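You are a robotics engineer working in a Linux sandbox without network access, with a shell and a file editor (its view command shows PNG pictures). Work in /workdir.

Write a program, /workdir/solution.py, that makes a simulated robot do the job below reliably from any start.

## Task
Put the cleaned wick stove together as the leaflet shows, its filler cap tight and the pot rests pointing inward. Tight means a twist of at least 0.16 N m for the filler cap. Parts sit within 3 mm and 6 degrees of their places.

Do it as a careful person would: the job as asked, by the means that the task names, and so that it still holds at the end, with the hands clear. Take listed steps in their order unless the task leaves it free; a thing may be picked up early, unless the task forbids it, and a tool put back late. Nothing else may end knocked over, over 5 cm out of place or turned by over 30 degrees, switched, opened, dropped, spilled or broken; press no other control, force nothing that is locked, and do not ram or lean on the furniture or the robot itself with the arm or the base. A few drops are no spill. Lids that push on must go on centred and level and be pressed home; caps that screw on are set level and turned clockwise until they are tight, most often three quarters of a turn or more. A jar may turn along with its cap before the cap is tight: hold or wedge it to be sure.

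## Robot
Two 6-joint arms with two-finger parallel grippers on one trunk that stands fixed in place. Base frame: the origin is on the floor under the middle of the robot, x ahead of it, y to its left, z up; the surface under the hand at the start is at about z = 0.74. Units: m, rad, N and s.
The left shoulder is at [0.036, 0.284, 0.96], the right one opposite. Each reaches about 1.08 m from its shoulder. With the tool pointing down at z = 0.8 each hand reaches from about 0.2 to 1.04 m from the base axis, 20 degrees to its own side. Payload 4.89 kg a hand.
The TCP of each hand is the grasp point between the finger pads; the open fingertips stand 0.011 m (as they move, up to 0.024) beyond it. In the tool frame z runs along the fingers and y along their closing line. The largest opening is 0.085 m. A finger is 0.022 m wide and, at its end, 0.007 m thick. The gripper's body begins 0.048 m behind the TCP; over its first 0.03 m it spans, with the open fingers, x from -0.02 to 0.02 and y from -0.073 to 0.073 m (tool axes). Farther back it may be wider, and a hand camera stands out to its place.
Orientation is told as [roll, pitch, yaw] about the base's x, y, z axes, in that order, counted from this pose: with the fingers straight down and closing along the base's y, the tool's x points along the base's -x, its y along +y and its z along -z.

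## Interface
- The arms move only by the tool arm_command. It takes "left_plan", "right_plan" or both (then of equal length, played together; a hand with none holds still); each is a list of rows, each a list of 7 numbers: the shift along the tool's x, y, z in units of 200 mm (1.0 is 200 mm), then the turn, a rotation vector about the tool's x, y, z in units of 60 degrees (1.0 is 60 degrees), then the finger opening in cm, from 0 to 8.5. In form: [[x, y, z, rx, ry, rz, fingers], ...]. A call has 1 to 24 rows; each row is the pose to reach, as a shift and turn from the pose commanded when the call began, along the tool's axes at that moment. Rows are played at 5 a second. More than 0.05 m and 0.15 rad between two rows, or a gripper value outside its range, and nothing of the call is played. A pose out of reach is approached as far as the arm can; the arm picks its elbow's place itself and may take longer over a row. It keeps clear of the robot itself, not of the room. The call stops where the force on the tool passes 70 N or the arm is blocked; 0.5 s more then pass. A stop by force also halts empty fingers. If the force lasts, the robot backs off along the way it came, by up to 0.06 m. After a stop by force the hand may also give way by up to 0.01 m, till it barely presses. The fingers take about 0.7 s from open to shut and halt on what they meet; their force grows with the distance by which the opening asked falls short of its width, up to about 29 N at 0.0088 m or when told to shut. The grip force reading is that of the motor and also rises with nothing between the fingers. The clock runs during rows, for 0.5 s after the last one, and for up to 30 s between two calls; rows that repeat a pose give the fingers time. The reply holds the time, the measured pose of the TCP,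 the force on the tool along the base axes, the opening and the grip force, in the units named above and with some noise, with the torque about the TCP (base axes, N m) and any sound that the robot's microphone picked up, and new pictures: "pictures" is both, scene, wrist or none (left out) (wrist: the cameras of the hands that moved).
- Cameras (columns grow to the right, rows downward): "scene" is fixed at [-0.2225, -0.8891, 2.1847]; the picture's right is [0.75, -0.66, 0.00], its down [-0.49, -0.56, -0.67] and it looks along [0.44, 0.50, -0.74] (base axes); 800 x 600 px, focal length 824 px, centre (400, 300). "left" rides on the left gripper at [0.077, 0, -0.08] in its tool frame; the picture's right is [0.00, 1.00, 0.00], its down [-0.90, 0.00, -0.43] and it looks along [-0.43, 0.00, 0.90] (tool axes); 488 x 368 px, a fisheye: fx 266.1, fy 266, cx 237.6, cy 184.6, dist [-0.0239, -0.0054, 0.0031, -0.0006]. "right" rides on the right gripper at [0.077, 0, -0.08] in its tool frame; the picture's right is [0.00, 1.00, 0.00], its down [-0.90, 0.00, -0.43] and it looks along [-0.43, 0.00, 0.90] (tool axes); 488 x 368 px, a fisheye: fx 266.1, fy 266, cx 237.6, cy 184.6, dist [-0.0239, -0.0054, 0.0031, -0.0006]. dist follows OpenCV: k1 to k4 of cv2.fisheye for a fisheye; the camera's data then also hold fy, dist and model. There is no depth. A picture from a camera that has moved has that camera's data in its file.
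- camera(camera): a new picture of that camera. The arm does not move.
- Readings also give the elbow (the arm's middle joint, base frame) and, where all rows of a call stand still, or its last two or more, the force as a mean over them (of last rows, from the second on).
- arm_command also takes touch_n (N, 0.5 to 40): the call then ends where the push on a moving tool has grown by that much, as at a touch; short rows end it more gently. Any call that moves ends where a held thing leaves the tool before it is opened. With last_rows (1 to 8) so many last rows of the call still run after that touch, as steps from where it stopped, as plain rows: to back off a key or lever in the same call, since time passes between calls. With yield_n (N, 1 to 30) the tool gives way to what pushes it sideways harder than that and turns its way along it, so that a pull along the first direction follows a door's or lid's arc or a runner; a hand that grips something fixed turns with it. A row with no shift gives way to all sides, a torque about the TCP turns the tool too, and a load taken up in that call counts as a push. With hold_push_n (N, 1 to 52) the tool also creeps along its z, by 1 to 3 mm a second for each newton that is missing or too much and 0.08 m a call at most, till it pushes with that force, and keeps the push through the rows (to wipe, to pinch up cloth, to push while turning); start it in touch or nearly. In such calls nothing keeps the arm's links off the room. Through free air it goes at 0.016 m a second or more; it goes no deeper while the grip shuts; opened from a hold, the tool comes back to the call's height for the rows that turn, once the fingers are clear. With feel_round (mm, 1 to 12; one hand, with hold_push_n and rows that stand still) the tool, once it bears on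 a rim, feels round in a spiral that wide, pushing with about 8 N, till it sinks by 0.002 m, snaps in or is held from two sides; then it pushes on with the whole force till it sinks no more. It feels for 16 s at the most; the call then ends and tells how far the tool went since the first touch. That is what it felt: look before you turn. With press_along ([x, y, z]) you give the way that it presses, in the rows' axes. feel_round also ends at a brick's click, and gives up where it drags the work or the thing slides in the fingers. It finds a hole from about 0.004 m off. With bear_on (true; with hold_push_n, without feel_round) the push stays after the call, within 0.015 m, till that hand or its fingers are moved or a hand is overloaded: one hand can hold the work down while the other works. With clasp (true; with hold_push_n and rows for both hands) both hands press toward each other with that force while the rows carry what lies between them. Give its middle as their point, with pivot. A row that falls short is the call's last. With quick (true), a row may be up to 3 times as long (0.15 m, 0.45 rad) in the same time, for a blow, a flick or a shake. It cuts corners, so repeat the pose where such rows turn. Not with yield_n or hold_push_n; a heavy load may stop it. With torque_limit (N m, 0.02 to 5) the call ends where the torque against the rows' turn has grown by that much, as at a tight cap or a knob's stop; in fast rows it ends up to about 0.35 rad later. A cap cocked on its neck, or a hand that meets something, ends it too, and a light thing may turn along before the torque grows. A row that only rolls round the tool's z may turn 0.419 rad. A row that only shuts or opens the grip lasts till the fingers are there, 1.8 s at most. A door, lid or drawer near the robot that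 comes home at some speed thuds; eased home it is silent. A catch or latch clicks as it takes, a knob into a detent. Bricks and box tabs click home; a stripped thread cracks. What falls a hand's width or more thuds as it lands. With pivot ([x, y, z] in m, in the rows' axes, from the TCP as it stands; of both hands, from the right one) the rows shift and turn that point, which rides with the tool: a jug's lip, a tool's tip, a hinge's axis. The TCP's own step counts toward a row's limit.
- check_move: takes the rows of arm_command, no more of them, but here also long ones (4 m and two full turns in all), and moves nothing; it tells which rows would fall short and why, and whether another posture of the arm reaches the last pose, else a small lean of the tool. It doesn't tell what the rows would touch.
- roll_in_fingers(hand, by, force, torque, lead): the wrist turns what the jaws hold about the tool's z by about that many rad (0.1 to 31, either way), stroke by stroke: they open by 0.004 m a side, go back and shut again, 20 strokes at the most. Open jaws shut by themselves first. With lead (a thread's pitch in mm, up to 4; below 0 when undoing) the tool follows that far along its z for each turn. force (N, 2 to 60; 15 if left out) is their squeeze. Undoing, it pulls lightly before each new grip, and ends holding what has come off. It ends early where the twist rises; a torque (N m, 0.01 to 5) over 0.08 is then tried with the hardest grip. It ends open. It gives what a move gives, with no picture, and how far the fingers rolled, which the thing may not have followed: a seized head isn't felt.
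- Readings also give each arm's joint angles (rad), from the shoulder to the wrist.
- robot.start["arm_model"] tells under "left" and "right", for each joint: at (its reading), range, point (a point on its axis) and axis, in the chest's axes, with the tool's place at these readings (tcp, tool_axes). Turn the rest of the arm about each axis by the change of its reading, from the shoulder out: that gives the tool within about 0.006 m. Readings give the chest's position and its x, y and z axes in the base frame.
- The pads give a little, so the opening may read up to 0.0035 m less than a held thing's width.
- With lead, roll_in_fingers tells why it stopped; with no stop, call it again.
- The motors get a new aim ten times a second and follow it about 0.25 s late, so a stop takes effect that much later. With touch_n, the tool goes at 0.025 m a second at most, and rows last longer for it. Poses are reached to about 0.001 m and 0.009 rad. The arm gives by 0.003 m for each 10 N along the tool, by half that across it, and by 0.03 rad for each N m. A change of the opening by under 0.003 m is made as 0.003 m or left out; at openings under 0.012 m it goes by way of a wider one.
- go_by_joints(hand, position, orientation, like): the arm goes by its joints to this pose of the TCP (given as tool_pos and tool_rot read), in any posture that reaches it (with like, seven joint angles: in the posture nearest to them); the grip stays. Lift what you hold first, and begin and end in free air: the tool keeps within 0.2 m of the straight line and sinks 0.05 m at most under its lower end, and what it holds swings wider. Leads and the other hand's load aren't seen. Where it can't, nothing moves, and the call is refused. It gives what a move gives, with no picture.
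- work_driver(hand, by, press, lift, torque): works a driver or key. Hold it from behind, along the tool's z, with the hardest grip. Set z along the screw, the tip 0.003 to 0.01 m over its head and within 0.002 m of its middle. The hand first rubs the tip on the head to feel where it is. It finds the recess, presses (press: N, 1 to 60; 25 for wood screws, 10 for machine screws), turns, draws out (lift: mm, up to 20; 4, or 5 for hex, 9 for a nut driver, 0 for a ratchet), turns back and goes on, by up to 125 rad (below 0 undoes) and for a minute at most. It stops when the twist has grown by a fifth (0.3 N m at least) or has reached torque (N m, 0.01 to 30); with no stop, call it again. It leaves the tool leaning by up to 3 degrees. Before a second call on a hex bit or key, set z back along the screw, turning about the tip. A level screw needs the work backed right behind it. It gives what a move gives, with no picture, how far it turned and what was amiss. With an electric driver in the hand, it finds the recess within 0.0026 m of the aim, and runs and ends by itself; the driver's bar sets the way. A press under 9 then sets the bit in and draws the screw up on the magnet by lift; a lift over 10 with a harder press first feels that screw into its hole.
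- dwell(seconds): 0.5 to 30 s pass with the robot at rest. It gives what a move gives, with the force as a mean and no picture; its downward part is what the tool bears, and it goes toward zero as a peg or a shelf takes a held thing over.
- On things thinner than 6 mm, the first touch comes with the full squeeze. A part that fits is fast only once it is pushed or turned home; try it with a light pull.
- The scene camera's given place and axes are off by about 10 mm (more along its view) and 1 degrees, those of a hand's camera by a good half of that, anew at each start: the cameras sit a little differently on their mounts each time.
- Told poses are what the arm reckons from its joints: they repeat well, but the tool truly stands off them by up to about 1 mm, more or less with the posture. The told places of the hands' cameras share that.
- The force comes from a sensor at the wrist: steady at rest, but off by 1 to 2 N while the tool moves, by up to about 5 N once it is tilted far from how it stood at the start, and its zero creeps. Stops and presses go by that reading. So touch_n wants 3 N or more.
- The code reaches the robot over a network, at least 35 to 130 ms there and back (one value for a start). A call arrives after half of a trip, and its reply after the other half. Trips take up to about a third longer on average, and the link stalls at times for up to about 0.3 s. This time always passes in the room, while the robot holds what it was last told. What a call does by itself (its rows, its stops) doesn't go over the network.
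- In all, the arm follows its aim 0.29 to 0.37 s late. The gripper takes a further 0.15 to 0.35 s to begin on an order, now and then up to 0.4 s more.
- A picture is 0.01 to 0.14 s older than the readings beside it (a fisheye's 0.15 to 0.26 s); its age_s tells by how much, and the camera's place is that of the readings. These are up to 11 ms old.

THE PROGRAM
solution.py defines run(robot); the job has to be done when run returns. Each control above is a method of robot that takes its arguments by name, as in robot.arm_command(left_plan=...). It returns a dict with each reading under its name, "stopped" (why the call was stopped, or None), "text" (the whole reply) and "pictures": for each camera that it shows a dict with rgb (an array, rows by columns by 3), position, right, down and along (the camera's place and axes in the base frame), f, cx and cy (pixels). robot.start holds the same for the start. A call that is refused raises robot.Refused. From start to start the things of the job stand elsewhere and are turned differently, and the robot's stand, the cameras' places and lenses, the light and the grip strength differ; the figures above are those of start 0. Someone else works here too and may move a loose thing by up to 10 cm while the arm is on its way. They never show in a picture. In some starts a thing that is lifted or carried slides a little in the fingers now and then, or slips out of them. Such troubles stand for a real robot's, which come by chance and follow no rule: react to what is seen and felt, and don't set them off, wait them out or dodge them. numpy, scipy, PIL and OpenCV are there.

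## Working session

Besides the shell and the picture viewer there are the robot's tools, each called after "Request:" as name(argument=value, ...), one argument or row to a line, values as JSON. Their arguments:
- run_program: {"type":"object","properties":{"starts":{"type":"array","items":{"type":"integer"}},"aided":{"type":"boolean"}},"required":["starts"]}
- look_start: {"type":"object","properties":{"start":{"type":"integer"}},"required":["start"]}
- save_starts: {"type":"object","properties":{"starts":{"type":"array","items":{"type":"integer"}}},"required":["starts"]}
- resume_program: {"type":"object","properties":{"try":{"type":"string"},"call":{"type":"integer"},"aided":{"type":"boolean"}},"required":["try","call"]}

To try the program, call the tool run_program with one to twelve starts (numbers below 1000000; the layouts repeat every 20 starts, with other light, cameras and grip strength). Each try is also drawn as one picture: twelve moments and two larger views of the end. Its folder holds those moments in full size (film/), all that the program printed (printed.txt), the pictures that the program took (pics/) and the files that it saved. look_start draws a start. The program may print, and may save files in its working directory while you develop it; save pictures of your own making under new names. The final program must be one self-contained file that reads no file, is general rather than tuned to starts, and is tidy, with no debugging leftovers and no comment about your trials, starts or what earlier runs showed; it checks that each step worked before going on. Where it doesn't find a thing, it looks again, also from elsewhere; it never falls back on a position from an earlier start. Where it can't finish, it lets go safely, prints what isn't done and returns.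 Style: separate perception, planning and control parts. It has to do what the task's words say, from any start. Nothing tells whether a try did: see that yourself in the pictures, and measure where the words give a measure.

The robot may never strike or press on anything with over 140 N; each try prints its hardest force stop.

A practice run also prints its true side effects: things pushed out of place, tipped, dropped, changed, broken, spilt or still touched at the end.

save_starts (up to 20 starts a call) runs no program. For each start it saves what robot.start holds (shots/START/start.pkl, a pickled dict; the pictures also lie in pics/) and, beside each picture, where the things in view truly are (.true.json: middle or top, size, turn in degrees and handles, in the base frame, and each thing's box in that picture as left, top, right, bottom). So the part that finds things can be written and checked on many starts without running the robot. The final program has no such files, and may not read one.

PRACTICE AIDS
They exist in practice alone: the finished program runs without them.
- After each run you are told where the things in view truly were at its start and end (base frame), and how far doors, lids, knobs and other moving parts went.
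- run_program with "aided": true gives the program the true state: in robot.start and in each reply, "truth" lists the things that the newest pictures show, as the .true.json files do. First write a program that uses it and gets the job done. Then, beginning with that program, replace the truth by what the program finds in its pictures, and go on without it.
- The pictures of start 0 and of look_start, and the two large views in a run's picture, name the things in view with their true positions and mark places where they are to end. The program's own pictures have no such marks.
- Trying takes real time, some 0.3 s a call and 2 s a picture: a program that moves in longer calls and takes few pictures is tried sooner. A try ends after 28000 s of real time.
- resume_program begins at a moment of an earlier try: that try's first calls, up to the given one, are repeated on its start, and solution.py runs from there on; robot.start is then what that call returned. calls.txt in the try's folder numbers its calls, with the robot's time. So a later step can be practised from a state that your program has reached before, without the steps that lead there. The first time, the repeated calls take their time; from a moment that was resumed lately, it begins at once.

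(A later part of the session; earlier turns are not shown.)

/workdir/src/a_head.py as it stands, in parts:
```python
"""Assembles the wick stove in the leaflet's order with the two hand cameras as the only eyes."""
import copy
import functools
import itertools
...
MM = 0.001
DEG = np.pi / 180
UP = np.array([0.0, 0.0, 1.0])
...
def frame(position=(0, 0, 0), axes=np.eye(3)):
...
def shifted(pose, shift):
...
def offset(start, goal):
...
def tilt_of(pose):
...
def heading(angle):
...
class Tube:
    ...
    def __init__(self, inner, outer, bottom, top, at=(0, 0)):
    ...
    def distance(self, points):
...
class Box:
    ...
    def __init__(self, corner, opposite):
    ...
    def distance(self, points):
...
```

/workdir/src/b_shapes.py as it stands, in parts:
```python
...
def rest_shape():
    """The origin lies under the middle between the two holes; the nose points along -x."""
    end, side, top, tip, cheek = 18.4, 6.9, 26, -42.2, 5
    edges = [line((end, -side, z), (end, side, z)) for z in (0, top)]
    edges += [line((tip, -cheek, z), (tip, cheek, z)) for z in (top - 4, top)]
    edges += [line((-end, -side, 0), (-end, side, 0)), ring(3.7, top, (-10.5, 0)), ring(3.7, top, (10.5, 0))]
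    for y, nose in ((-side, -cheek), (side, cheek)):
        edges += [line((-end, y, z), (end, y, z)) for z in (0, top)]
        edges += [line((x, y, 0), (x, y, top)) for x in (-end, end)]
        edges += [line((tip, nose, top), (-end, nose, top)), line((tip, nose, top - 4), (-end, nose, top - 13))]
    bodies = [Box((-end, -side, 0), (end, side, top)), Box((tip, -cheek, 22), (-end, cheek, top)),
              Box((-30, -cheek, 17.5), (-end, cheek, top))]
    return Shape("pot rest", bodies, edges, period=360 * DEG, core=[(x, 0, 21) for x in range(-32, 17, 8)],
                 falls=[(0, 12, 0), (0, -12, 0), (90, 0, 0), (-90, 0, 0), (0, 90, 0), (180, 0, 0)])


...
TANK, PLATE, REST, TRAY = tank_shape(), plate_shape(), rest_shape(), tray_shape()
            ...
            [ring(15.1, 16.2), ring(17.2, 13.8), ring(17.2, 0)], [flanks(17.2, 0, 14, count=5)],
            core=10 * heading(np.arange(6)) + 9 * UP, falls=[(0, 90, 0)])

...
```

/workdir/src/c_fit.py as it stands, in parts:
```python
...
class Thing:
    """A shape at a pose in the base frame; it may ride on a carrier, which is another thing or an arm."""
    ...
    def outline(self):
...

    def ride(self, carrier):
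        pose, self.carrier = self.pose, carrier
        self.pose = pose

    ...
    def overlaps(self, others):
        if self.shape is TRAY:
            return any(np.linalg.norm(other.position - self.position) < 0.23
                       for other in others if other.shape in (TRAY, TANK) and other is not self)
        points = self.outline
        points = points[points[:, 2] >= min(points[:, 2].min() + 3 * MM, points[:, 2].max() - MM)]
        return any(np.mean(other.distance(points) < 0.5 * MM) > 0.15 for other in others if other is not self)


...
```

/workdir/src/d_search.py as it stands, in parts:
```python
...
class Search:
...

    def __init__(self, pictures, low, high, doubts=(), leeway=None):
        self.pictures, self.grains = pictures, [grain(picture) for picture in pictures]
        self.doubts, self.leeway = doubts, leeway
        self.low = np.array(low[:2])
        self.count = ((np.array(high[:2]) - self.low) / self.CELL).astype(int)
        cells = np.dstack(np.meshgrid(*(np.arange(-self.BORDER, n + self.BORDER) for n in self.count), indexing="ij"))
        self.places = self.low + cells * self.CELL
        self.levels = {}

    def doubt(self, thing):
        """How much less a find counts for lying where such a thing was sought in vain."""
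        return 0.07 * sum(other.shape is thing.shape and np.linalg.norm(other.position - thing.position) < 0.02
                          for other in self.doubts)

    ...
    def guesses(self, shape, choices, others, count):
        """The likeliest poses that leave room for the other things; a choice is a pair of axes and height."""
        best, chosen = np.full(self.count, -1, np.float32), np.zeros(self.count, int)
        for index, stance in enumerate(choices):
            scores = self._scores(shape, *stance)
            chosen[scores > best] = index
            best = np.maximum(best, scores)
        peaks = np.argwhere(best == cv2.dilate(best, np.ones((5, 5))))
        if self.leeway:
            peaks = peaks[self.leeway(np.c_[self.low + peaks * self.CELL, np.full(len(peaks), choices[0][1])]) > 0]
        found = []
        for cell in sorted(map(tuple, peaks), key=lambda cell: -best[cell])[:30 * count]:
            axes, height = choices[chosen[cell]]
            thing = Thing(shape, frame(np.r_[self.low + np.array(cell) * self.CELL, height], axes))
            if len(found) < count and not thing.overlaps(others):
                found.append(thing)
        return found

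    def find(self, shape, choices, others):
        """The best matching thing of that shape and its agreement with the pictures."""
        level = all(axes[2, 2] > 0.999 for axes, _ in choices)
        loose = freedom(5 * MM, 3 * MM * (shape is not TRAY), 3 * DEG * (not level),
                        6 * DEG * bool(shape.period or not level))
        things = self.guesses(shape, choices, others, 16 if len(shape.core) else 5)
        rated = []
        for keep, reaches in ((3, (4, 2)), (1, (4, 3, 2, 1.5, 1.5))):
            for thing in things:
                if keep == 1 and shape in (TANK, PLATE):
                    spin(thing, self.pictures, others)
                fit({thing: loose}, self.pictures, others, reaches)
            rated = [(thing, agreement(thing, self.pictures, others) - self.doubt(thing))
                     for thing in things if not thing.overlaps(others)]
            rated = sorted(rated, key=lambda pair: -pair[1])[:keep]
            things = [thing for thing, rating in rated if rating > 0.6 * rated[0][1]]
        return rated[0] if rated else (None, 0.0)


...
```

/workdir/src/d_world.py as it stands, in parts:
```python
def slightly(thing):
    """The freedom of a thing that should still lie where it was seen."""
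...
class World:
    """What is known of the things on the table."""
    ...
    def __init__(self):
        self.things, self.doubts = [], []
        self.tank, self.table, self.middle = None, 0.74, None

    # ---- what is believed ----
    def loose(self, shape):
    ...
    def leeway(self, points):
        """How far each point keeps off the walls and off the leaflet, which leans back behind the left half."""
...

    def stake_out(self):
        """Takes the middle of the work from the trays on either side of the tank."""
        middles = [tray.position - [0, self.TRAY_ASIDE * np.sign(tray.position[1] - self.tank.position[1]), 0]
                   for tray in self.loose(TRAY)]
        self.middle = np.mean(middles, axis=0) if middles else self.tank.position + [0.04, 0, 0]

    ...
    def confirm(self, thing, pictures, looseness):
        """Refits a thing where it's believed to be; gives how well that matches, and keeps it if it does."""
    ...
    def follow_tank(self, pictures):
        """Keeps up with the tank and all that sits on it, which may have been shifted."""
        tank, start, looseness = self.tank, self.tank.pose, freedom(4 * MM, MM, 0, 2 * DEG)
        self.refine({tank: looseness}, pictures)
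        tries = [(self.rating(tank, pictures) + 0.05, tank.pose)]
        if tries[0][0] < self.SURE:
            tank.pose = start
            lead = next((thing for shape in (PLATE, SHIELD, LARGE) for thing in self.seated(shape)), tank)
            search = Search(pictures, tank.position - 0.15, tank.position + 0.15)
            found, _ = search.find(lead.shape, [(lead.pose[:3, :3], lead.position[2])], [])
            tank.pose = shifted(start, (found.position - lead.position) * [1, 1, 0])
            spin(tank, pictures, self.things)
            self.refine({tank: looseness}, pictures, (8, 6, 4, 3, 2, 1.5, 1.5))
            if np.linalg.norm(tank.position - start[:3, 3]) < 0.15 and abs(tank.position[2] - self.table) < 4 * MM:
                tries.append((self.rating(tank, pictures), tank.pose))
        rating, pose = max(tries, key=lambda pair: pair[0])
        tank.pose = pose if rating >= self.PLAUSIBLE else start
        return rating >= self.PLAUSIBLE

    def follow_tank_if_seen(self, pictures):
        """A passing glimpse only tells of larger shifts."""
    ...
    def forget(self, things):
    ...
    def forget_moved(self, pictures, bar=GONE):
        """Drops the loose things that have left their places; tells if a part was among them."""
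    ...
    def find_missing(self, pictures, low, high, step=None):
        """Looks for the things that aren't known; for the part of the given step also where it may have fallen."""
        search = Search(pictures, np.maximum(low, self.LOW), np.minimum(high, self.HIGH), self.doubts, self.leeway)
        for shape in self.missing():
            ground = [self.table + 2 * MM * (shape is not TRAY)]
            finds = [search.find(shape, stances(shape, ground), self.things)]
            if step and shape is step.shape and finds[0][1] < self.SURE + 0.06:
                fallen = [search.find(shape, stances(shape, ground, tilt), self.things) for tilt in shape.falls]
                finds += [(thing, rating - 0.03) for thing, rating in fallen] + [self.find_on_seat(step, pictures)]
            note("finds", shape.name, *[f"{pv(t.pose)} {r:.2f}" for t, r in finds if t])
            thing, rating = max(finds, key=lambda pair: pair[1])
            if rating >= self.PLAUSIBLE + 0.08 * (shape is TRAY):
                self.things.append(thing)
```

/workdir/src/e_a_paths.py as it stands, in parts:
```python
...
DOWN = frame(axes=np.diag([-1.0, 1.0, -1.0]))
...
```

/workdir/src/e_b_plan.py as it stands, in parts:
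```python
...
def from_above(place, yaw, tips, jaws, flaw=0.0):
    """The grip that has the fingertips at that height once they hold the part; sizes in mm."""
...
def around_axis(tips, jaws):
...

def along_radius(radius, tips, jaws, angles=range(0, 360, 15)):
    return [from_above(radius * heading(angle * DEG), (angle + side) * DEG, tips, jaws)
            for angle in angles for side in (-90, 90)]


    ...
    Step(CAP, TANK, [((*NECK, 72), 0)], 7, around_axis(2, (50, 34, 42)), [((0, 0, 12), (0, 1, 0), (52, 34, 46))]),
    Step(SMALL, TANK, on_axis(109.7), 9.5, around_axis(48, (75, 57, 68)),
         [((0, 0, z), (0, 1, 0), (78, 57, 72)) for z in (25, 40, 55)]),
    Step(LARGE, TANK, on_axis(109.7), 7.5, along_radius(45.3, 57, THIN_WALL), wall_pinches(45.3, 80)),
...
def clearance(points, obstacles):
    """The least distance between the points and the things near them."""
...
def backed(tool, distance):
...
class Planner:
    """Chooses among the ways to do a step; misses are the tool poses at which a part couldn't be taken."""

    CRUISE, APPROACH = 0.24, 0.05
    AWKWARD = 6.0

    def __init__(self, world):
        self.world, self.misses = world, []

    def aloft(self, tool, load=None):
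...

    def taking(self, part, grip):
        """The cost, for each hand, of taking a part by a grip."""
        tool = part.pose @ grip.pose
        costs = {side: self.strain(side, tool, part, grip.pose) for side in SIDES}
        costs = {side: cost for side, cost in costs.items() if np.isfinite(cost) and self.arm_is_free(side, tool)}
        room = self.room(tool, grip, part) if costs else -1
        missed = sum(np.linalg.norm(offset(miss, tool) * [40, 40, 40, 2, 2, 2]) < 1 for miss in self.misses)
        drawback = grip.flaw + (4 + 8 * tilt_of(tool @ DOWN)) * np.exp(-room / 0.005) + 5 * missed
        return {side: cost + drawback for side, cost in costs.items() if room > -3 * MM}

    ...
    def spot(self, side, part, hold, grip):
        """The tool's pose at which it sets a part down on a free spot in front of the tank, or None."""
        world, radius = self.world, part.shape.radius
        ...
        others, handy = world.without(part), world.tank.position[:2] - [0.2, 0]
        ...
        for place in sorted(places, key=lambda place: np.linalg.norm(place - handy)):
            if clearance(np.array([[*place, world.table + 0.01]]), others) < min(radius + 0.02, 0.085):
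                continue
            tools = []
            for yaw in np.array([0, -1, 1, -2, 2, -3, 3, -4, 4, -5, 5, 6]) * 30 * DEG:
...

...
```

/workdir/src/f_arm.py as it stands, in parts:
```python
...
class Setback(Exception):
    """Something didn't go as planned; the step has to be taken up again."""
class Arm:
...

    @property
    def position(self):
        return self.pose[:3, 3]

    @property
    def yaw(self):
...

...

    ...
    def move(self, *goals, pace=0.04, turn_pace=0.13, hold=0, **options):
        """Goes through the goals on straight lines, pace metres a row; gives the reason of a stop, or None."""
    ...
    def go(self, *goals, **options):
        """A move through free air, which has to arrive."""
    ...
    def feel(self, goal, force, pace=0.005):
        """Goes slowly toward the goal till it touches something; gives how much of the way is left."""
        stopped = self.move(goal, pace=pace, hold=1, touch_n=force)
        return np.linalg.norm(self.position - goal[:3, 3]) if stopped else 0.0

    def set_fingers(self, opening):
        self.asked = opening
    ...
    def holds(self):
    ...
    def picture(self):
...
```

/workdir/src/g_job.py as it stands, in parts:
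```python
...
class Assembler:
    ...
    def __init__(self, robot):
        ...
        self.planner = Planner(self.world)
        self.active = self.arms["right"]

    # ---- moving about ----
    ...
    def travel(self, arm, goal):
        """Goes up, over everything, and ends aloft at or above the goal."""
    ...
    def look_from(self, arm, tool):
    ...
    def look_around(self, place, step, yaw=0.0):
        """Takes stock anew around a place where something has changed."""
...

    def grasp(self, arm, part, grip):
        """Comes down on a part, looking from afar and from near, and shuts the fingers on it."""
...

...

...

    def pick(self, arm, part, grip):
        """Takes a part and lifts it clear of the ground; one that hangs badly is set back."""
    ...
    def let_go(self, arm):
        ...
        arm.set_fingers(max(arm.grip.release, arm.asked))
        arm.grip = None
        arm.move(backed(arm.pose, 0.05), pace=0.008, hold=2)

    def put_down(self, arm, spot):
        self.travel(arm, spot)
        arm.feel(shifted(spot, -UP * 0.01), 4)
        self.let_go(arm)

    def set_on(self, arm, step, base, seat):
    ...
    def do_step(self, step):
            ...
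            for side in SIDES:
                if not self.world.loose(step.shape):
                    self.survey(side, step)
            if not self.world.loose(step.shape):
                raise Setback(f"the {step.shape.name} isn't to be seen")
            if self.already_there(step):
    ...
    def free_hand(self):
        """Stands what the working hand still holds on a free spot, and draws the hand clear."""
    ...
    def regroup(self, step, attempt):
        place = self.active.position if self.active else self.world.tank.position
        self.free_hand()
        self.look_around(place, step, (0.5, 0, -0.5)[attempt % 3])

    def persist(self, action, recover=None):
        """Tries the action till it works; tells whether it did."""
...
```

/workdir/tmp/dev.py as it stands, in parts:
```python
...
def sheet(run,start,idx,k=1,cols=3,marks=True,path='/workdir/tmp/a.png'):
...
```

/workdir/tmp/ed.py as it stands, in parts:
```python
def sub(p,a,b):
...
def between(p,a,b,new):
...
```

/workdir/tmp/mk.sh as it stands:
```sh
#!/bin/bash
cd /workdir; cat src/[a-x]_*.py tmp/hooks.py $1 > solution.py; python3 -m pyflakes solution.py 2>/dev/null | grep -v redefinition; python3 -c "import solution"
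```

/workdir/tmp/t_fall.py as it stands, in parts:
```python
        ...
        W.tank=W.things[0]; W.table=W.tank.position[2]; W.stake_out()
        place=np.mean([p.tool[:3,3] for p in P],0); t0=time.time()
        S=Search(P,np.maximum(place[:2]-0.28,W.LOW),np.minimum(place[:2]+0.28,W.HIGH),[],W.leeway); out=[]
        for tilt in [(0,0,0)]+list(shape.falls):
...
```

```bash
cd /workdir/tmp && cat > e1.py <<'E'
from ed import *
sub('a_head.py','import copy\n','import contextlib\nimport copy\n')
# stances
sub('b_shapes.py','falls=[(0, 12, 0), (0, -12, 0), (90, 0, 0), (-90, 0, 0), (0, 90, 0), (180, 0, 0)])',
    'falls=[(0, tilt, 0) for tilt in (12, -12, 90)]\n                 + [(tilt, 0, 0) for tilt in (60, -60, 90, -90, 120, -120, 180)])')
sub('b_shapes.py','falls=[(0, 90, 0)])','falls=[(0, 90, 0), (0, 180, 0)])')
sub('c_fit.py','''        return any(np.mean(other.distance(points) < 0.5 * MM) > 0.15 for other in others if other is not self)
''','''        return any(np.mean(other.distance(points) < (-1.5 if other.shape is TRAY else 0.5) * MM) > 0.15
                   for other in others if other is not self)
''')
sub('c_fit.py','''    def ride(self, carrier):''','''    @property
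    def middle(self):
        return self.outline.mean(0)

    def ride(self, carrier):''')
sub('d_search.py','np.linalg.norm(other.position - thing.position) < 0.02','np.linalg.norm(other.middle - thing.middle) < 0.02')
sub('d_search.py','''    def __init__(self, pictures, low, high, doubts=(), leeway=None):''','''    def __init__(self, pictures, low, high, doubts=(), allowed=None):''')
sub('d_search.py','self.doubts, self.leeway = doubts, leeway','self.doubts, self.allowed = doubts, allowed')
sub('d_search.py','''        if self.leeway:
            peaks = peaks[self.leeway(np.c_[self.low + peaks * self.CELL, np.full(len(peaks), choices[0][1])]) > 0]
''','''        if self.allowed:
            peaks = peaks[self.allowed(np.c_[self.low + peaks * self.CELL, np.full(len(peaks), choices[0][1])])]
''')
sub('d_search.py','''things = self.guesses(shape, choices, others, 16 if len(shape.core) else 5)''','''things = self.guesses(shape, choices, others, (16 if len(shape.core) else 5) * (1 if level else 2))''')
sub('d_world.py','''    def stake_out(self):''','''    def on_table(self, points):
        return (self.leeway(points) > 0) & np.all((points - self.middle)[:, :2] > [-0.37, -0.56], axis=1)

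    def stake_out(self):''')
sub('d_world.py','self.doubts, self.leeway)','self.doubts, self.on_table)')
sub('d_world.py','''            tank.pose = shifted(start, (found.position - lead.position) * [1, 1, 0])
''','''            tank.pose = shifted(start, ((found or lead).position - lead.position) * [1, 1, 0])
''')
sub('f_arm.py','''        stopped = self.move(goal, pace=pace, hold=1, touch_n=force)
        return np.linalg.norm(self.position - goal[:3, 3]) if stopped else 0.0
''','''        stopped = self.move(goal, pace=pace, hold=1, touch_n=force)
        left = np.linalg.norm(self.position - goal[:3, 3])
        return left if stopped or left > 0.01 else 0.0
''')
sub('e_b_plan.py','''misses are the tool poses at which a part couldn't be taken."""''','''misses are the tool poses at which the work went wrong."""''')
sub('e_b_plan.py','''    def taking(self, part, grip):''','''    def missed(self, tool):
        return sum(np.linalg.norm(offset(miss, tool) * [40, 40, 40, 2, 2, 2]) < 1 for miss in self.misses)

    def taking(self, part, grip):''')
sub('e_b_plan.py','''        missed = sum(np.linalg.norm(offset(miss, tool) * [40, 40, 40, 2, 2, 2]) < 1 for miss in self.misses)
        drawback = grip.flaw + (4 + 8 * tilt_of(tool @ DOWN)) * np.exp(-room / 0.005) + 5 * missed
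''','''        drawback = grip.flaw + (4 + 8 * tilt_of(tool @ DOWN)) * np.exp(-room / 0.005) + 5 * self.missed(tool)
''')
sub('e_b_plan.py','''            if clearance(np.array([[*place, world.table + 0.01]]), others) < min(radius + 0.02, 0.085):
                continue
''','''            if (clearance(np.array([[*place, world.table + 0.01]]), others) < min(radius + 0.02, 0.085)
                    or any(np.linalg.norm(miss[:2, 3] - place) < radius + 0.04 for miss in self.misses)):
                continue
''')
sub('g_job.py','''        self.active = self.arms["right"]
''','''        self.active, self.focus = self.arms["right"], None
''')
between('g_job.py','    def grasp(self','    def pick(self','''    @contextlib.contextmanager
    def working_at(self, tool):
        """Has the planner shun a pose if the work there goes wrong."""
        try:
            yield
        except Setback:
            self.planner.misses.append(tool)
            raise

    def grasp(self, arm, part, grip):
        """Comes down on a part, looking from afar and from near, and shuts the fingers on it."""
        world, name = self.world, part.shape.name

        def come_to(distance):
            if arm.feel(backed(part.pose @ grip.pose, distance), 5) > 2.5 * MM:
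                raise Setback(f"something is in the way to the {name}")

        arm.grip, arm.asked, arm.slipped = grip, grip.opening, False
        with self.working_at(part.pose @ grip.pose):
            pictures = [self.look_from(arm, backed(part.pose @ grip.pose, Planner.APPROACH))]
        if not world.follow_tank_if_seen(pictures) or world.forget_moved(pictures):
            raise Setback("something has been moved")
        with self.working_at(part.pose @ grip.pose):
            come_to(Planner.APPROACH)
            if world.confirm(part, [arm.picture()], slightly(part)) < World.GONE:
                world.forget([part])
                raise Setback(f"the {name} isn't where it was")
            arm.go(backed(part.pose @ grip.pose, Planner.APPROACH))
            come_to(0)
            arm.set_fingers(0)
            if not arm.holds():
                raise Setback(f"the fingers didn't get the {name}")

''')
sub('g_job.py','''        arm.grip = None
        arm.move(backed''','''        arm.grip, self.focus = None, arm.position
        arm.move(backed''')
sub('g_job.py','''        self.travel(arm, spot)
        arm.feel(shifted(spot, -UP * 0.01), 4)
        self.let_go(arm)
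''','''        with self.working_at(spot):
            self.travel(arm, spot)
            if arm.feel(shifted(spot, -UP * 0.01), 4) > 0.03:
                raise Setback("something is in the way to the free spot")
        self.let_go(arm)
''')
sub('g_job.py','''            if not self.world.loose(step.shape):
                raise Setback(f"the {step.shape.name} isn't to be seen")
''','''            if not self.world.loose(step.shape):
                self.world.doubts = []
                raise Setback(f"the {step.shape.name} isn't to be seen")
''')
sub('g_job.py','''        place = self.active.position if self.active else self.world.tank.position
        self.free_hand()
        self.look_around(place, step, (0.5, 0, -0.5)[attempt % 3])
''','''        self.free_hand()
        place = self.world.tank.position if self.focus is None else self.focus
        self.look_around(place, step, (0.5, 0, -0.5)[attempt % 3])
''')
E
python3 e1.py && sed -i 's/W.leeway)/W.on_table)/' t_fall.py && ./mk.sh && python3 t_fall.py 22 48,50,51,53,55 2>&1 | grep "pot rest"; python3 -c "
from dev import *
sheet(22,49,[44,45,46,51],k=1,cols=4)"
```

```text
48 139 pot rest 60 0.28 (0,222) 0.37 (14,290) 0.30 (12,300) 0.40 (93,337) 0.58*(61,1) 0.48 (61,23) 0.46*(90,4) 0.39 (87,24) 0.44*(118,1) 0.37 (119,23) 0.37 (179,303) 15s
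50 181 pot rest 90 0.29 (0,217) 0.32 (11,286) 0.32 (12,214) 0.36 (89,147) 0.54*(63,4) 0.48 (63,24) 0.64*(91,1) 0.52 (89,22) 0.45*(114,5) 0.38 (115,22) 0.42 (179,292) 14s
50 215 pot rest 90 0.29 (0,198) 0.29 (13,222) 0.30 (11,224) 0.26 (91,323) 0.47*(65,3) 0.44 (64,25) 0.33 (90,205) 0.32 (92,38) 0.43 (120,233) 0.37 (120,203) 0.40 (179,297) 14s
51 166 pot rest 90 0.30 (0,175) 0.32 (12,188) 0.32 (12,181) 0.34 (91,194) 0.44 (65,184) 0.56*(72,3) 0.48*(90,3) 0.59*(92,3) 0.54 (120,185) 0.45 (120,188) 0.40 (174,205) 14s
51 172 pot rest 90 0.27 (0,96) 0.27 (12,270) 0.31 (14,223) 0.35 (91,427) 0.39 (68,431) 0.29 (63,116) 0.27 (91,82) 0.30 (92,372) 0.35 (126,384) 0.34 (175,57) 14s
53 119 pot rest 90 0.36 (0,249) 0.38 (11,148) 0.38 (13,145) 0.40 (92,307) 0.41 (66,260) 0.54*(68,1) 0.50*(91,4) 0.67*(89,3) 0.52 (127,294) 0.56 (134,263) 0.43 (178,131) 15s
53 138 pot rest 52 0.28 (0,14) 0.26*(12,3) 0.23 (11,414) 0.31 (88,52) 0.36 (62,31) 0.39 (63,34) 0.30 (103,301) 0.32 (90,278) 0.41*(120,7) 0.32 (123,315) 0.31 (170,438) 15s
55 128 pot rest 126 0.29*(0,10) 0.27 (11,331) 0.38 (13,334) 0.33 (92,182) 0.47*(59,3) 0.46 (61,23) 0.40*(86,2) 0.46*(94,2) 0.46 (119,23) 0.60*(120,1) 0.37 (177,335) 14s
55 163 pot rest 90 0.35 (0,267) 0.32 (12,262) 0.33 (12,255) 0.37 (91,255) 0.38 (63,225) 0.42*(68,5) 0.44 (90,22) 0.62*(91,4) 0.32 (123,227) 0.40*(114,7) 0.34 (179,253) 15s
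55 169 pot rest 90 0.27 (0,216) 0.34 (11,301) 0.40 (13,353) 0.32 (85,36) 0.31 (68,21) 0.49*(73,8) 0.46 (89,20) 0.60*(88,8) 0.35 (118,351) 0.43*(113,9) 0.39 (175,13) 15s
```

View /workdir/tmp/a.png

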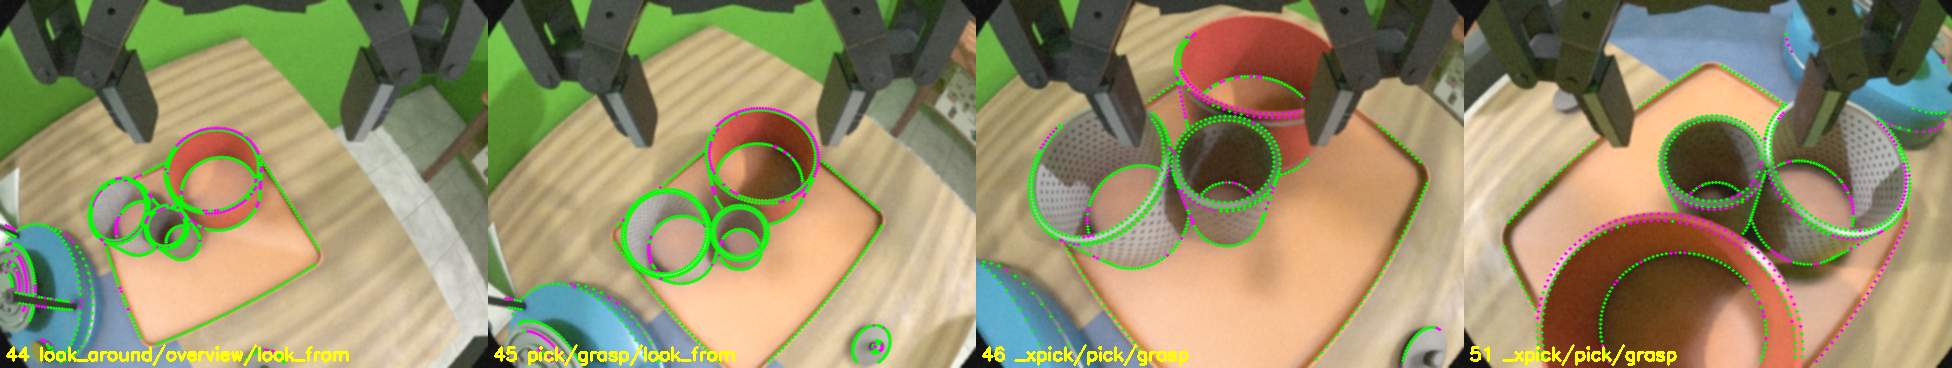

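```bash
cd /workdir/tmp && cat > e2.py <<'E'
from ed import *
sub('c_fit.py','(-1.5 if other.shape is TRAY','(-2.5 if other.shape is TRAY')
sub('d_search.py','''    def __init__(self, pictures, low, high, doubts=(), allowed=None):''','''    def __init__(self, pictures, low, high, doubts=(), likelihood=None):''')
sub('d_search.py','self.doubts, self.allowed = doubts, allowed','self.doubts, self.likelihood = doubts, likelihood')
sub('d_search.py','''        if self.allowed:
            peaks = peaks[self.allowed(np.c_[self.low + peaks * self.CELL, np.full(len(peaks), choices[0][1])])]
        found = []
        for cell in sorted(map(tuple, peaks), key=lambda cell: -best[cell])[:30 * count]:
            axes, height = choices[chosen[cell]]
            thing = Thing(shape, frame(np.r_[self.low + np.array(cell) * self.CELL, height], axes))
            if len(found) < count and not thing.overlaps(others):
                found.append(thing)
        return found
''','''        places, scores, chosen = self.low + peaks * self.CELL, best[tuple(peaks.T)], chosen[tuple(peaks.T)]
        if self.likelihood:
            scores = scores * self.likelihood(places)
        found = []
        for index in np.argsort(-scores)[:30 * count]:
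            axes, height = choices[chosen[index]]
            thing = Thing(shape, frame(np.r_[places[index], height], axes))
            if len(found) < count and scores[index] > 0 and not thing.overlaps(others):
                found.append(thing)
        return found
''')
sub('d_world.py','''    def on_table(self, points):
        return (self.leeway(points) > 0) & np.all((points - self.middle)[:, :2] > [-0.37, -0.56], axis=1)
''','''    def likelihood(self, places):
        """How likely a part is to lie at each place: not off the table, and rather near where one was let go."""
        on_table = np.all(places - self.middle[:2] > [-0.37, -0.56], axis=1)
        on_table &= self.leeway(np.c_[places, np.full(len(places), self.table)]) > 0
        if self.focus is None:
            return on_table
        return on_table * (1 + 0.6 * np.exp(-(np.linalg.norm(places - self.focus[:2], axis=1) / 0.12) ** 2))
''')
sub('d_world.py','self.doubts, self.on_table)','self.doubts, self.likelihood)')
sub('d_world.py','''        self.tank, self.table, self.middle = None, 0.74, None
''','''        self.tank, self.table, self.middle, self.focus = None, 0.74, None, None
''')
sub('g_job.py','''        self.active, self.focus = self.arms["right"], None
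''','''        self.active = self.arms["right"]
''')
sub('g_job.py','arm.grip, self.focus = None','arm.grip, self.world.focus = None')
sub('g_job.py','''        place = self.world.tank.position if self.focus is None else self.focus
''','''        place = self.world.tank.position if self.world.focus is None else self.world.focus
''')
sub('e_b_plan.py','''def along_radius(radius, tips, jaws, angles=range(0, 360, 15)):
    return [from_above(radius * heading(angle * DEG), (angle + side) * DEG, tips, jaws)''','''def along_radius(radius, tips, jaws, angles=range(0, 360, 15), flaw=0.0):
    return [from_above(radius * heading(angle * DEG), (angle + side) * DEG, tips, jaws, flaw)''')
sub('e_b_plan.py','''9.5, around_axis(48, (75, 57, 68)),
''','''9.5,
         around_axis(48, (75, 57, 68)) + along_radius(25.6, 57, (20, 5, 10), flaw=1.5),
''')
E
python3 e2.py && sed -i 's/W.on_table)/W.likelihood)/; s/t0=time.time()$/t0=time.time(); W.focus=place/' t_fall.py && ./mk.sh && python3 t_fall.py 22 50,51 2>&1 | grep "pot rest"; cat t_plan.py | head -30
```

```text
50 181 pot rest 90 0.28 (0,29) 0.30 (13,43) 0.32*(13,5) 0.36 (89,147) 0.54*(63,4) 0.48 (63,24) 0.64*(91,1) 0.52 (89,22) 0.45*(114,5) 0.38 (115,22) 0.42 (179,292) 15s
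50 215 pot rest 90 0.29 (0,198) 0.29 (13,222) 0.30 (11,224) 0.26 (89,26) 0.47*(65,3) 0.44 (64,25) 0.57*(90,1) 0.32 (92,38) 0.43 (120,233) 0.37 (120,203) 0.40 (179,297) 14s
51 166 pot rest 90 0.30 (0,175) 0.32 (12,188) 0.32 (12,181) 0.39 (91,114) 0.44 (65,184) 0.56*(72,3) 0.48*(90,3) 0.59*(92,3) 0.48 (120,186) 0.45 (120,188) 0.40 (174,205) 14s
51 172 pot rest 90 0.27 (0,96) 0.27 (12,270) 0.31 (14,223) 0.35 (91,427) 0.29 (60,363) 0.29 (63,116) 0.51*(89,5) 0.31 (121,244) 0.35 (126,384) 0.34 (175,57) 15s
exec(open('tmp/dev.py').read())
import json,time
def note(*a): pass
def world_of(s):
    W=World(); T={}
    for f in glob.glob(f'/workdir/shots/{s}/pics/*.true.json'):
        for t in json.load(open(f))['things']: T[(t['name'],tuple(t['centre']))]=t
    for (n,c),t in T.items():
        sh=SHAPES.get('tray' if 'tray' in n else n)
        if not sh: continue
        yaw=(t['yaw']+(0 if sh is REST else 90))*DEG; p=np.r_[c[:2],t['foot_top_z'][0]]
        if sh is REST: p=p+0.012*heading(yaw)
        if sh is PLATE: p=p-0.010*heading(yaw)
        th=Thing(sh,upright(p,yaw))
        if sh is TANK: W.set_tank(th)
        else: W.things.append(th)
    return W
if __name__=='__main__':
  for s in range(20):
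    W=world_of(s); P=Planner(W); out=[]; t0=time.time()
    for st in LEAFLET:
        if not W.loose(st.shape): out.append('--'); continue
        tr=P.plan(st)
        if tr is None: out.append('NONE'); break
        out.append(f"{tr.side[0]}{tr.cost:.1f}@{lean_and_yaw(tr.part.pose@tr.grip.pose)[1]/DEG:.0f}"+("s" if tr.grip.flaw else "")+('D' if tr.spot is not None else ''))
        b=W.base_of(st); tr.part.pose=b.pose@(tr.seat if tr.seat is not None else W.free_seats(st)[0]); tr.part.ride(b)
    print(s,out,'%.1fs'%(time.time()-t0))
```

```bash
cd /workdir && python3 tmp/t_plan.py | awk '{print}' | cut -c1-170 | head -20; sed -e 's/^DROPS=.*/DROPS=[REST,REST,REST]; TILTS=[10,25,40]\nfor g in LEAFLET[1].grips: g.flaw=1.5-g.flaw/' tmp/x_drop.py > tmp/x_drop2.py && tmp/mk.sh tmp/x_drop2.py; tail -3 solution.py
```

```text
0 ['r1.4@-45', 'r0.0@15', 'r0.1@15', 'r0.0@6', 'r0.0@-15', 'l0.2@40', 'l1.1@2', 'l1.2@2', 'l1.7@2'] 3.0s
1 ['r0.3@32', 'l0.0@-45', 'l0.2@-0', 'l0.0@-42', 'r0.6@-0', 'l0.1@34', 'l1.0@-4', 'l1.1@-4', 'l1.9@176'] 3.1s
2 ['r1.3@60', 'l0.1@-30', 'r0.3@-45', 'l0.0@-49', 'r0.1@-0', 'l0.3@38', 'l1.0@0', 'l1.0@0', 'l1.7@0'] 2.9s
3 ['r1.4@-45', 'l0.0@-45', 'r0.1@45', 'l0.0@-52', 'r0.0@-0', 'l0.2@37', 'l0.8@-1', 'l1.1@-1', 'l1.7@-1'] 2.8s
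4 ['r0.1@2', 'r0.0@30', 'r0.1@45', 'r0.0@13', 'r0.0@-17', 'l0.2@-43', 'l0.9@-4', 'l1.1@-4', 'l1.4@1'] 3.1s
5 ['r1.6@-44', 'r0.2@16', 'r0.2@46', 'l0.1@-26', 'r0.1@-14', 'l0.2@38', 'l1.1@0', 'l1.4@0', 'l1.6@0'] 3.1s
6 ['r0.1@4', 'l0.0@-45', 'r0.1@45', 'l0.0@-57', 'r0.0@-0', 'l0.2@38', 'l0.9@0', 'l1.1@0', 'l1.6@0'] 3.1s
7 ['r2.4@77', 'l0.1@-60', 'r0.1@37', 'r0.1@3', 'r0.0@-0', 'l0.2@35', 'l0.7@-3', 'l0.9@-3', 'l1.6@-3'] 3.3s
8 ['r1.4@45', 'l0.0@-45', 'l0.2@-0', 'l0.1@-16', 'r0.1@-7', 'l0.2@38', 'l0.9@0', 'l1.1@0', 'l1.8@0'] 3.1s
9 ['r0.1@-0', 'l0.0@-45', 'r0.1@45', 'l0.0@-55', 'r0.1@-0', 'l0.2@38', 'l0.9@0', 'l1.1@0', 'l1.6@0'] 3.0s
10 ['r1.2@57', 'r0.3@11', 'r0.3@-49', 'r0.3@-5', 'r0.1@-4', 'l0.2@40', 'l0.9@2', 'l1.3@2', 'l1.7@2'] 2.8s
11 ['r1.4@-39', 'l0.1@-39', 'r0.2@-39', 'l0.0@-48', 'r0.1@-9', 'l0.2@39', 'l0.9@1', 'l1.1@1', 'l1.8@1'] 2.8s
12 ['r0.0@-12', 'r0.0@15', 'r0.1@-45', 'r0.0@9', 'r0.0@-19', 'l0.2@37', 'l0.9@-1', 'r1.2@-1', 'l1.5@-1'] 2.8s
13 ['r0.1@-1', 'r0.1@4', 'r0.1@-41', 'r0.0@0', 'r0.0@-11', 'l0.3@38', 'l1.1@0', 'l1.4@0', 'l1.6@0'] 2.9s
14 ['r3.2@84', 'l0.0@-47', 'l0.2@-2', 'l0.2@-15', 'r0.1@-2', 'l0.2@39', 'l0.9@1', 'l1.0@1', 'l1.7@1'] 3.2s
15 ['r1.6@45', 'l0.2@-45', 'l0.7@30', 'l0.2@5', 'r0.6@-15', 'l0.3@35', 'l1.1@-3', 'l1.4@-3', 'l1.8@-3'] 3.1s
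16 ['r0.2@6', 'l0.0@-45', 'r0.2@45', 'l0.0@-37', 'r0.1@-0', 'l0.2@34', 'l0.9@-4', 'l1.1@-4', 'l1.8@-4'] 2.8s
17 ['r0.0@-3', 'r0.2@15', 'r0.2@45', 'l0.0@-46', 'r0.1@-15', 'l0.2@38', 'l1.1@0', 'l1.3@0', 'l1.6@0'] 2.9s
18 ['r1.4@-45', 'l0.0@-45', 'r0.1@45', 'r0.1@5', 'r0.0@-0', 'l0.2@37', 'l0.9@-1', 'l1.1@-1', 'l1.7@-1'] 2.8s
19 ['r1.4@-45', 'l0.0@-45', 'r0.1@45', 'r0.1@-2', 'r0.0@-0', 'l0.2@38', 'l0.9@0', 'l1.0@0', 'l1.7@0'] 2.9s
Assembler.ATTEMPTS=7
DROPS=[REST,REST,REST]; TILTS=[10,25,40]
for g in LEAFLET[1].grips: g.flaw=1.5-g.flaw
```

Request:
run_program(
  starts=[48,50,51,53,54,55],
  aided=true,
)

```text
start 48: the program ran to its end; ended at 1261 s after 559 calls; force stops 0; side effects: none; picture: runs/023_start48/film.png
truly, at the start (base frame, m): stove tank middle [0.606, 0.133, 0.842], turned -85.0 degrees; small burner sleeve middle [0.533, -0.07, 0.784], turned 180.0 degrees; large burner sleeve middle [0.665, -0.088, 0.784], turned 180.0 degrees; flame spreader middle [0.435, -0.095, 0.753], turned -151.0 degrees; heat shield middle [0.659, -0.251, 0.783], turned 98.0 degrees; top plate middle [0.62, 0.475, 0.752], turned -82.0 degrees; pot rest middle [0.533, 0.334, 0.757], turned 0.0 degrees; pot rest middle [0.615, 0.334, 0.757], turned 0.0 degrees; pot rest middle [0.697, 0.333, 0.757], turned 0.0 degrees; filler cap middle [0.525, -0.275, 0.752], turned 180.0 degrees; orange tray middle [0.615, -0.17, 0.747], turned -90.0 degrees; brown tray middle [0.618, 0.442, 0.747], turned -90.0 degrees; stove leaflet middle [0.917, 0.41, 0.873], turned -90.0 degrees
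truly, at the end (base frame, m): stove tank middle [0.606, 0.133, 0.842], turned -86.0 degrees; small burner sleeve middle [0.606, 0.132, 0.89], turned -145.0 degrees; large burner sleeve middle [0.606, 0.134, 0.89], turned -177.0 degrees; flame spreader middle [0.606, 0.133, 0.936], turned -132.0 degrees; heat shield middle [0.606, 0.133, 0.889], turned 104.0 degrees; top plate middle [0.615, 0.133, 0.94], turned -86.0 degrees; pot rest middle [0.543, 0.128, 0.948], turned -176.0 degrees; pot rest middle [0.632, 0.188, 0.948], turned 64.0 degrees; pot rest middle [0.64, 0.082, 0.948], turned -56.0 degrees; filler cap middle [0.505, 0.125, 0.82], turned -158.0 degrees
Setback: the fingers didn't get the filler cap.
Setback: injected drop.
Setback: injected drop.
Setback: injected drop.
Setback: something is in the way to the pot rest.
Setback: something is in the way to the pot rest.
Setback: the fingers didn't get the pot rest.
Setback: the fingers didn't get the pot rest.
Setback: the right arm refused a move: row 1 steps farther than a row can; nothing moved.
The stove is put together.

start 50: the program ran to its end; ended at 1114 s after 518 calls; force stops 0; side effects: none; picture: runs/023_start50/film.png
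truly, at the start (base frame, m): stove tank middle [0.679, 0.043, 0.842], turned -91.0 degrees; small burner sleeve middle [0.604, -0.168, 0.784], turned 176.0 degrees; large burner sleeve middle [0.734, -0.196, 0.784], turned 176.0 degrees; flame spreader middle [0.59, -0.306, 0.757], turned 24.0 degrees; heat shield middle [0.718, -0.339, 0.783], turned 176.0 degrees; top plate middle [0.669, 0.372, 0.752], turned -80.0 degrees; pot rest middle [0.588, 0.228, 0.757], turned 2.0 degrees; pot rest middle [0.67, 0.23, 0.757], turned 2.0 degrees; pot rest middle [0.752, 0.233, 0.757], turned 2.0 degrees; filler cap middle [0.618, -0.382, 0.752], turned -3.0 degrees; brown tray middle [0.668, 0.338, 0.747], turned -88.0 degrees; orange tray middle [0.678, -0.274, 0.747], turned -94.0 degrees
truly, at the end (base frame, m): stove tank middle [0.678, 0.043, 0.842], turned -91.0 degrees; small burner sleeve middle [0.678, 0.045, 0.89], turned 156.0 degrees; large burner sleeve middle [0.678, 0.045, 0.89], turned 129.0 degrees; flame spreader middle [0.679, 0.044, 0.936], turned 23.0 degrees; heat shield middle [0.678, 0.043, 0.889], turned -170.0 degrees; top plate middle [0.674, 0.034, 0.94], turned 149.0 degrees; pot rest middle [0.711, 0.096, 0.948], turned 58.0 degrees; pot rest middle [0.618, 0.044, 0.948], turned 178.0 degrees; pot rest middle [0.709, -0.011, 0.948], turned -61.0 degrees; filler cap middle [0.577, 0.046, 0.82], turned -69.0 degrees
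Setback: injected drop.
Setback: injected drop.
Setback: injected drop.
Setback: the part slipped out of the fingers.
Setback: the part slipped out of the fingers.
Setback: the part slipped out of the fingers.
The stove is put together.

start 51: the program ran to its end; ended at 1557 s after 594 calls; force stops 1, the hardest at 70 N; side effects: none; picture: runs/023_start51/film.png
truly, at the start (base frame, m): stove tank middle [0.619, 0.097, 0.842], turned -90.0 degrees; small burner sleeve middle [0.563, -0.115, 0.784], turned -174.0 degrees; large burner sleeve middle [0.696, -0.119, 0.784], turned -174.0 degrees; flame spreader middle [0.443, -0.202, 0.753], turned -168.0 degrees; heat shield middle [0.707, -0.263, 0.783], turned -174.0 degrees; top plate middle [0.622, 0.429, 0.752], turned -81.0 degrees; pot rest middle [0.537, 0.286, 0.757], turned 1.0 degrees; pot rest middle [0.619, 0.288, 0.757], turned 1.0 degrees; pot rest middle [0.701, 0.289, 0.757], turned 1.0 degrees; filler cap middle [0.577, -0.32, 0.752], turned -174.0 degrees; orange tray middle [0.655, -0.206, 0.747], turned -84.0 degrees; stove leaflet middle [0.895, 0.349, 0.873], turned -85.0 degrees; brown tray middle [0.62, 0.396, 0.747], turned -89.0 degrees
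truly, at the end (base frame, m): stove tank middle [0.618, 0.098, 0.842], turned -91.0 degrees; small burner sleeve middle [0.618, 0.098, 0.89], turned -145.0 degrees; large burner sleeve middle [0.618, 0.098, 0.89], turned -132.0 degrees; flame spreader middle [0.619, 0.098, 0.936], turned -124.0 degrees; heat shield middle [0.617, 0.097, 0.889], turned -175.0 degrees; top plate middle [0.629, 0.097, 0.94], turned -91.0 degrees; pot rest middle [0.557, 0.097, 0.948], turned 179.0 degrees; pot rest middle [0.649, 0.044, 0.948], turned -60.0 degrees; filler cap middle [0.517, 0.099, 0.82], turned -125.0 degrees
Setback: injected drop.
Setback: injected drop.
Setback: injected drop.
Setback: something has been moved.
Setback: there's no way to take the pot rest.
Setback: the pot rest doesn't come free.
Setback: something has been moved.
Setback: there's no way to take the pot rest.
Setback: the part slipped out of the fingers.
Setback: the pot rest isn't to be seen.
Setback: the pot rest isn't to be seen.
Setback: there's no way to take the pot rest.
Setback: something is in the way to the pot rest.
Setback: something is in the way to the pot rest.
Setback: something is in the way to the pot rest.
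Setback: there's no way to take the pot rest.
Not done: pot rest

start 53: the program ran to its end; ended at 1177 s after 517 calls; force stops 1, the hardest at 70 N; side effects: none; picture: runs/023_start53/film.png
truly, at the start (base frame, m): stove tank middle [0.654, -0.006, 0.842], turned -93.0 degrees; small burner sleeve middle [0.599, -0.218, 0.784], turned -176.0 degrees; large burner sleeve middle [0.731, -0.227, 0.784], turned -176.0 degrees; flame spreader middle [0.447, -0.284, 0.753], turned 60.0 degrees; heat shield middle [0.736, -0.371, 0.783], turned -176.0 degrees; top plate middle [0.667, 0.323, 0.752], turned -82.0 degrees; pot rest middle [0.581, 0.182, 0.757], turned 0.0 degrees; pot rest middle [0.663, 0.182, 0.757], turned 0.0 degrees; pot rest middle [0.745, 0.182, 0.757], turned 0.0 degrees; filler cap middle [0.623, -0.402, 0.752], turned -61.0 degrees; orange tray middle [0.687, -0.312, 0.747], turned -86.0 degrees; brown tray middle [0.665, 0.29, 0.747], turned -90.0 degrees; stove leaflet middle [0.93, 0.345, 0.873], turned -93.0 degrees
truly, at the end (base frame, m): stove tank middle [0.655, -0.011, 0.842], turned -93.0 degrees; small burner sleeve middle [0.655, -0.01, 0.89], turned 180.0 degrees; large burner sleeve middle [0.655, -0.01, 0.89], turned -136.0 degrees; flame spreader middle [0.655, -0.011, 0.936], turned 57.0 degrees; heat shield middle [0.654, -0.01, 0.889], turned -166.0 degrees; top plate middle [0.649, -0.021, 0.94], turned 147.0 degrees; pot rest middle [0.687, 0.04, 0.948], turned 58.0 degrees; pot rest middle [0.682, -0.067, 0.948], turned -62.0 degrees; pot rest middle [0.592, -0.01, 0.948], turned 177.0 degrees; filler cap middle [0.554, -0.007, 0.82], turned -45.0 degrees
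Setback: injected drop.
Setback: injected drop.
Setback: injected drop.
Setback: the pot rest isn't where it was.
The stove is put together.

start 54: the program ran to its end; ended at 1769 s after 663 calls; force stops 0; side effects: none; picture: runs/023_start54/film.png
truly, at the start (base frame, m): stove tank middle [0.618, 0.132, 0.842], turned -88.0 degrees; small burner sleeve middle [0.537, -0.066, 0.784], turned 178.0 degrees; large burner sleeve middle [0.668, -0.09, 0.784], turned 178.0 degrees; flame spreader middle [0.529, -0.197, 0.757], turned -90.0 degrees; heat shield middle [0.657, -0.233, 0.783], turned 178.0 degrees; top plate middle [0.614, 0.464, 0.752], turned -81.0 degrees; pot rest middle [0.53, 0.321, 0.757], turned 1.0 degrees; pot rest middle [0.612, 0.322, 0.757], turned 1.0 degrees; pot rest middle [0.694, 0.323, 0.757], turned 1.0 degrees; filler cap middle [0.545, -0.296, 0.752], turned -36.0 degrees; brown tray middle [0.613, 0.43, 0.747], turned -89.0 degrees; orange tray middle [0.615, -0.17, 0.747], turned -92.0 degrees; stove leaflet middle [0.897, 0.382, 0.873], turned -87.0 degrees
truly, at the end (base frame, m): stove tank middle [0.618, 0.133, 0.842], turned -88.0 degrees; small burner sleeve middle [0.618, 0.132, 0.89], turned -165.0 degrees; large burner sleeve middle [0.617, 0.134, 0.89], turned 175.0 degrees; flame spreader middle [0.619, 0.132, 0.936], turned -75.0 degrees; heat shield middle [0.617, 0.133, 0.889], turned 178.0 degrees; top plate middle [0.628, 0.132, 0.94], turned -88.0 degrees; pot rest middle [0.65, 0.08, 0.948], turned -58.0 degrees; pot rest middle [0.612, 0.27, 0.762], turned -7.0 degrees; pot rest middle [0.557, 0.13, 0.948], turned -179.0 degrees; filler cap middle [0.517, 0.13, 0.82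], turned 58.0 degrees
Setback: the small burner sleeve isn't where it was.
Setback: injected drop.
Setback: something has been moved.
Setback: injected drop.
Setback: injected drop.
Setback: something has been moved.
Setback: something is in the way to the pot rest.
Setback: something is in the way to the pot rest.
Setback: something is in the way to the pot rest.
Setback: the part slipped out of the fingers.
Setback: the pot rest isn't to be seen.
Setback: the pot rest isn't where it was.
Setback: the pot rest isn't to be seen.
Setback: the pot rest isn't to be seen.
Setback: there's no way to take the pot rest.
Setback: the pot rest isn't to be seen.
Setback: the pot rest isn't to be seen.
Not done: pot rest

start 55: the program ran to its end; ended at 1269 s after 547 calls; force stops 0; side effects: none; picture: runs/023_start55/film.png
truly, at the start (base frame, m): stove tank middle [0.722, 0.121, 0.842], turned -91.0 degrees; small burner sleeve middle [0.633, -0.07, 0.784], turned 180.0 degrees; large burner sleeve middle [0.765, -0.088, 0.784], turned 180.0 degrees; flame spreader middle [0.548, -0.119, 0.753], turned -175.0 degrees; heat shield middle [0.76, -0.232, 0.783], turned 180.0 degrees; top plate middle [0.717, 0.48, 0.752], turned -85.0 degrees; pot rest middle [0.624, 0.343, 0.757], turned -3.0 degrees; pot rest middle [0.706, 0.339, 0.757], turned -3.0 degrees; pot rest middle [0.788, 0.335, 0.757], turned -3.0 degrees; filler cap middle [0.625, -0.275, 0.752], turned 180.0 degrees; orange tray middle [0.715, -0.17, 0.747], turned -90.0 degrees
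truly, at the end (base frame, m): stove tank middle [0.722, 0.12, 0.842], turned -91.0 degrees; small burner sleeve middle [0.722, 0.119, 0.89], turned 164.0 degrees; large burner sleeve middle [0.722, 0.122, 0.89], turned 150.0 degrees; flame spreader middle [0.724, 0.12, 0.936], turned -175.0 degrees; heat shield middle [0.723, 0.121, 0.889], turned -168.0 degrees; top plate middle [0.716, 0.111, 0.94], turned 149.0 degrees; pot rest middle [0.753, 0.174, 0.948], turned 59.0 degrees; pot rest middle [0.751, 0.067, 0.948], turned -60.0 degrees; pot rest middle [0.659, 0.121, 0.948], turned 179.0 degrees; filler cap middle [0.621, 0.121, 0.82], turned 139.0 degrees
Setback: injected drop.
Setback: injected drop.
Setback: injected drop.
The stove is put together.
```

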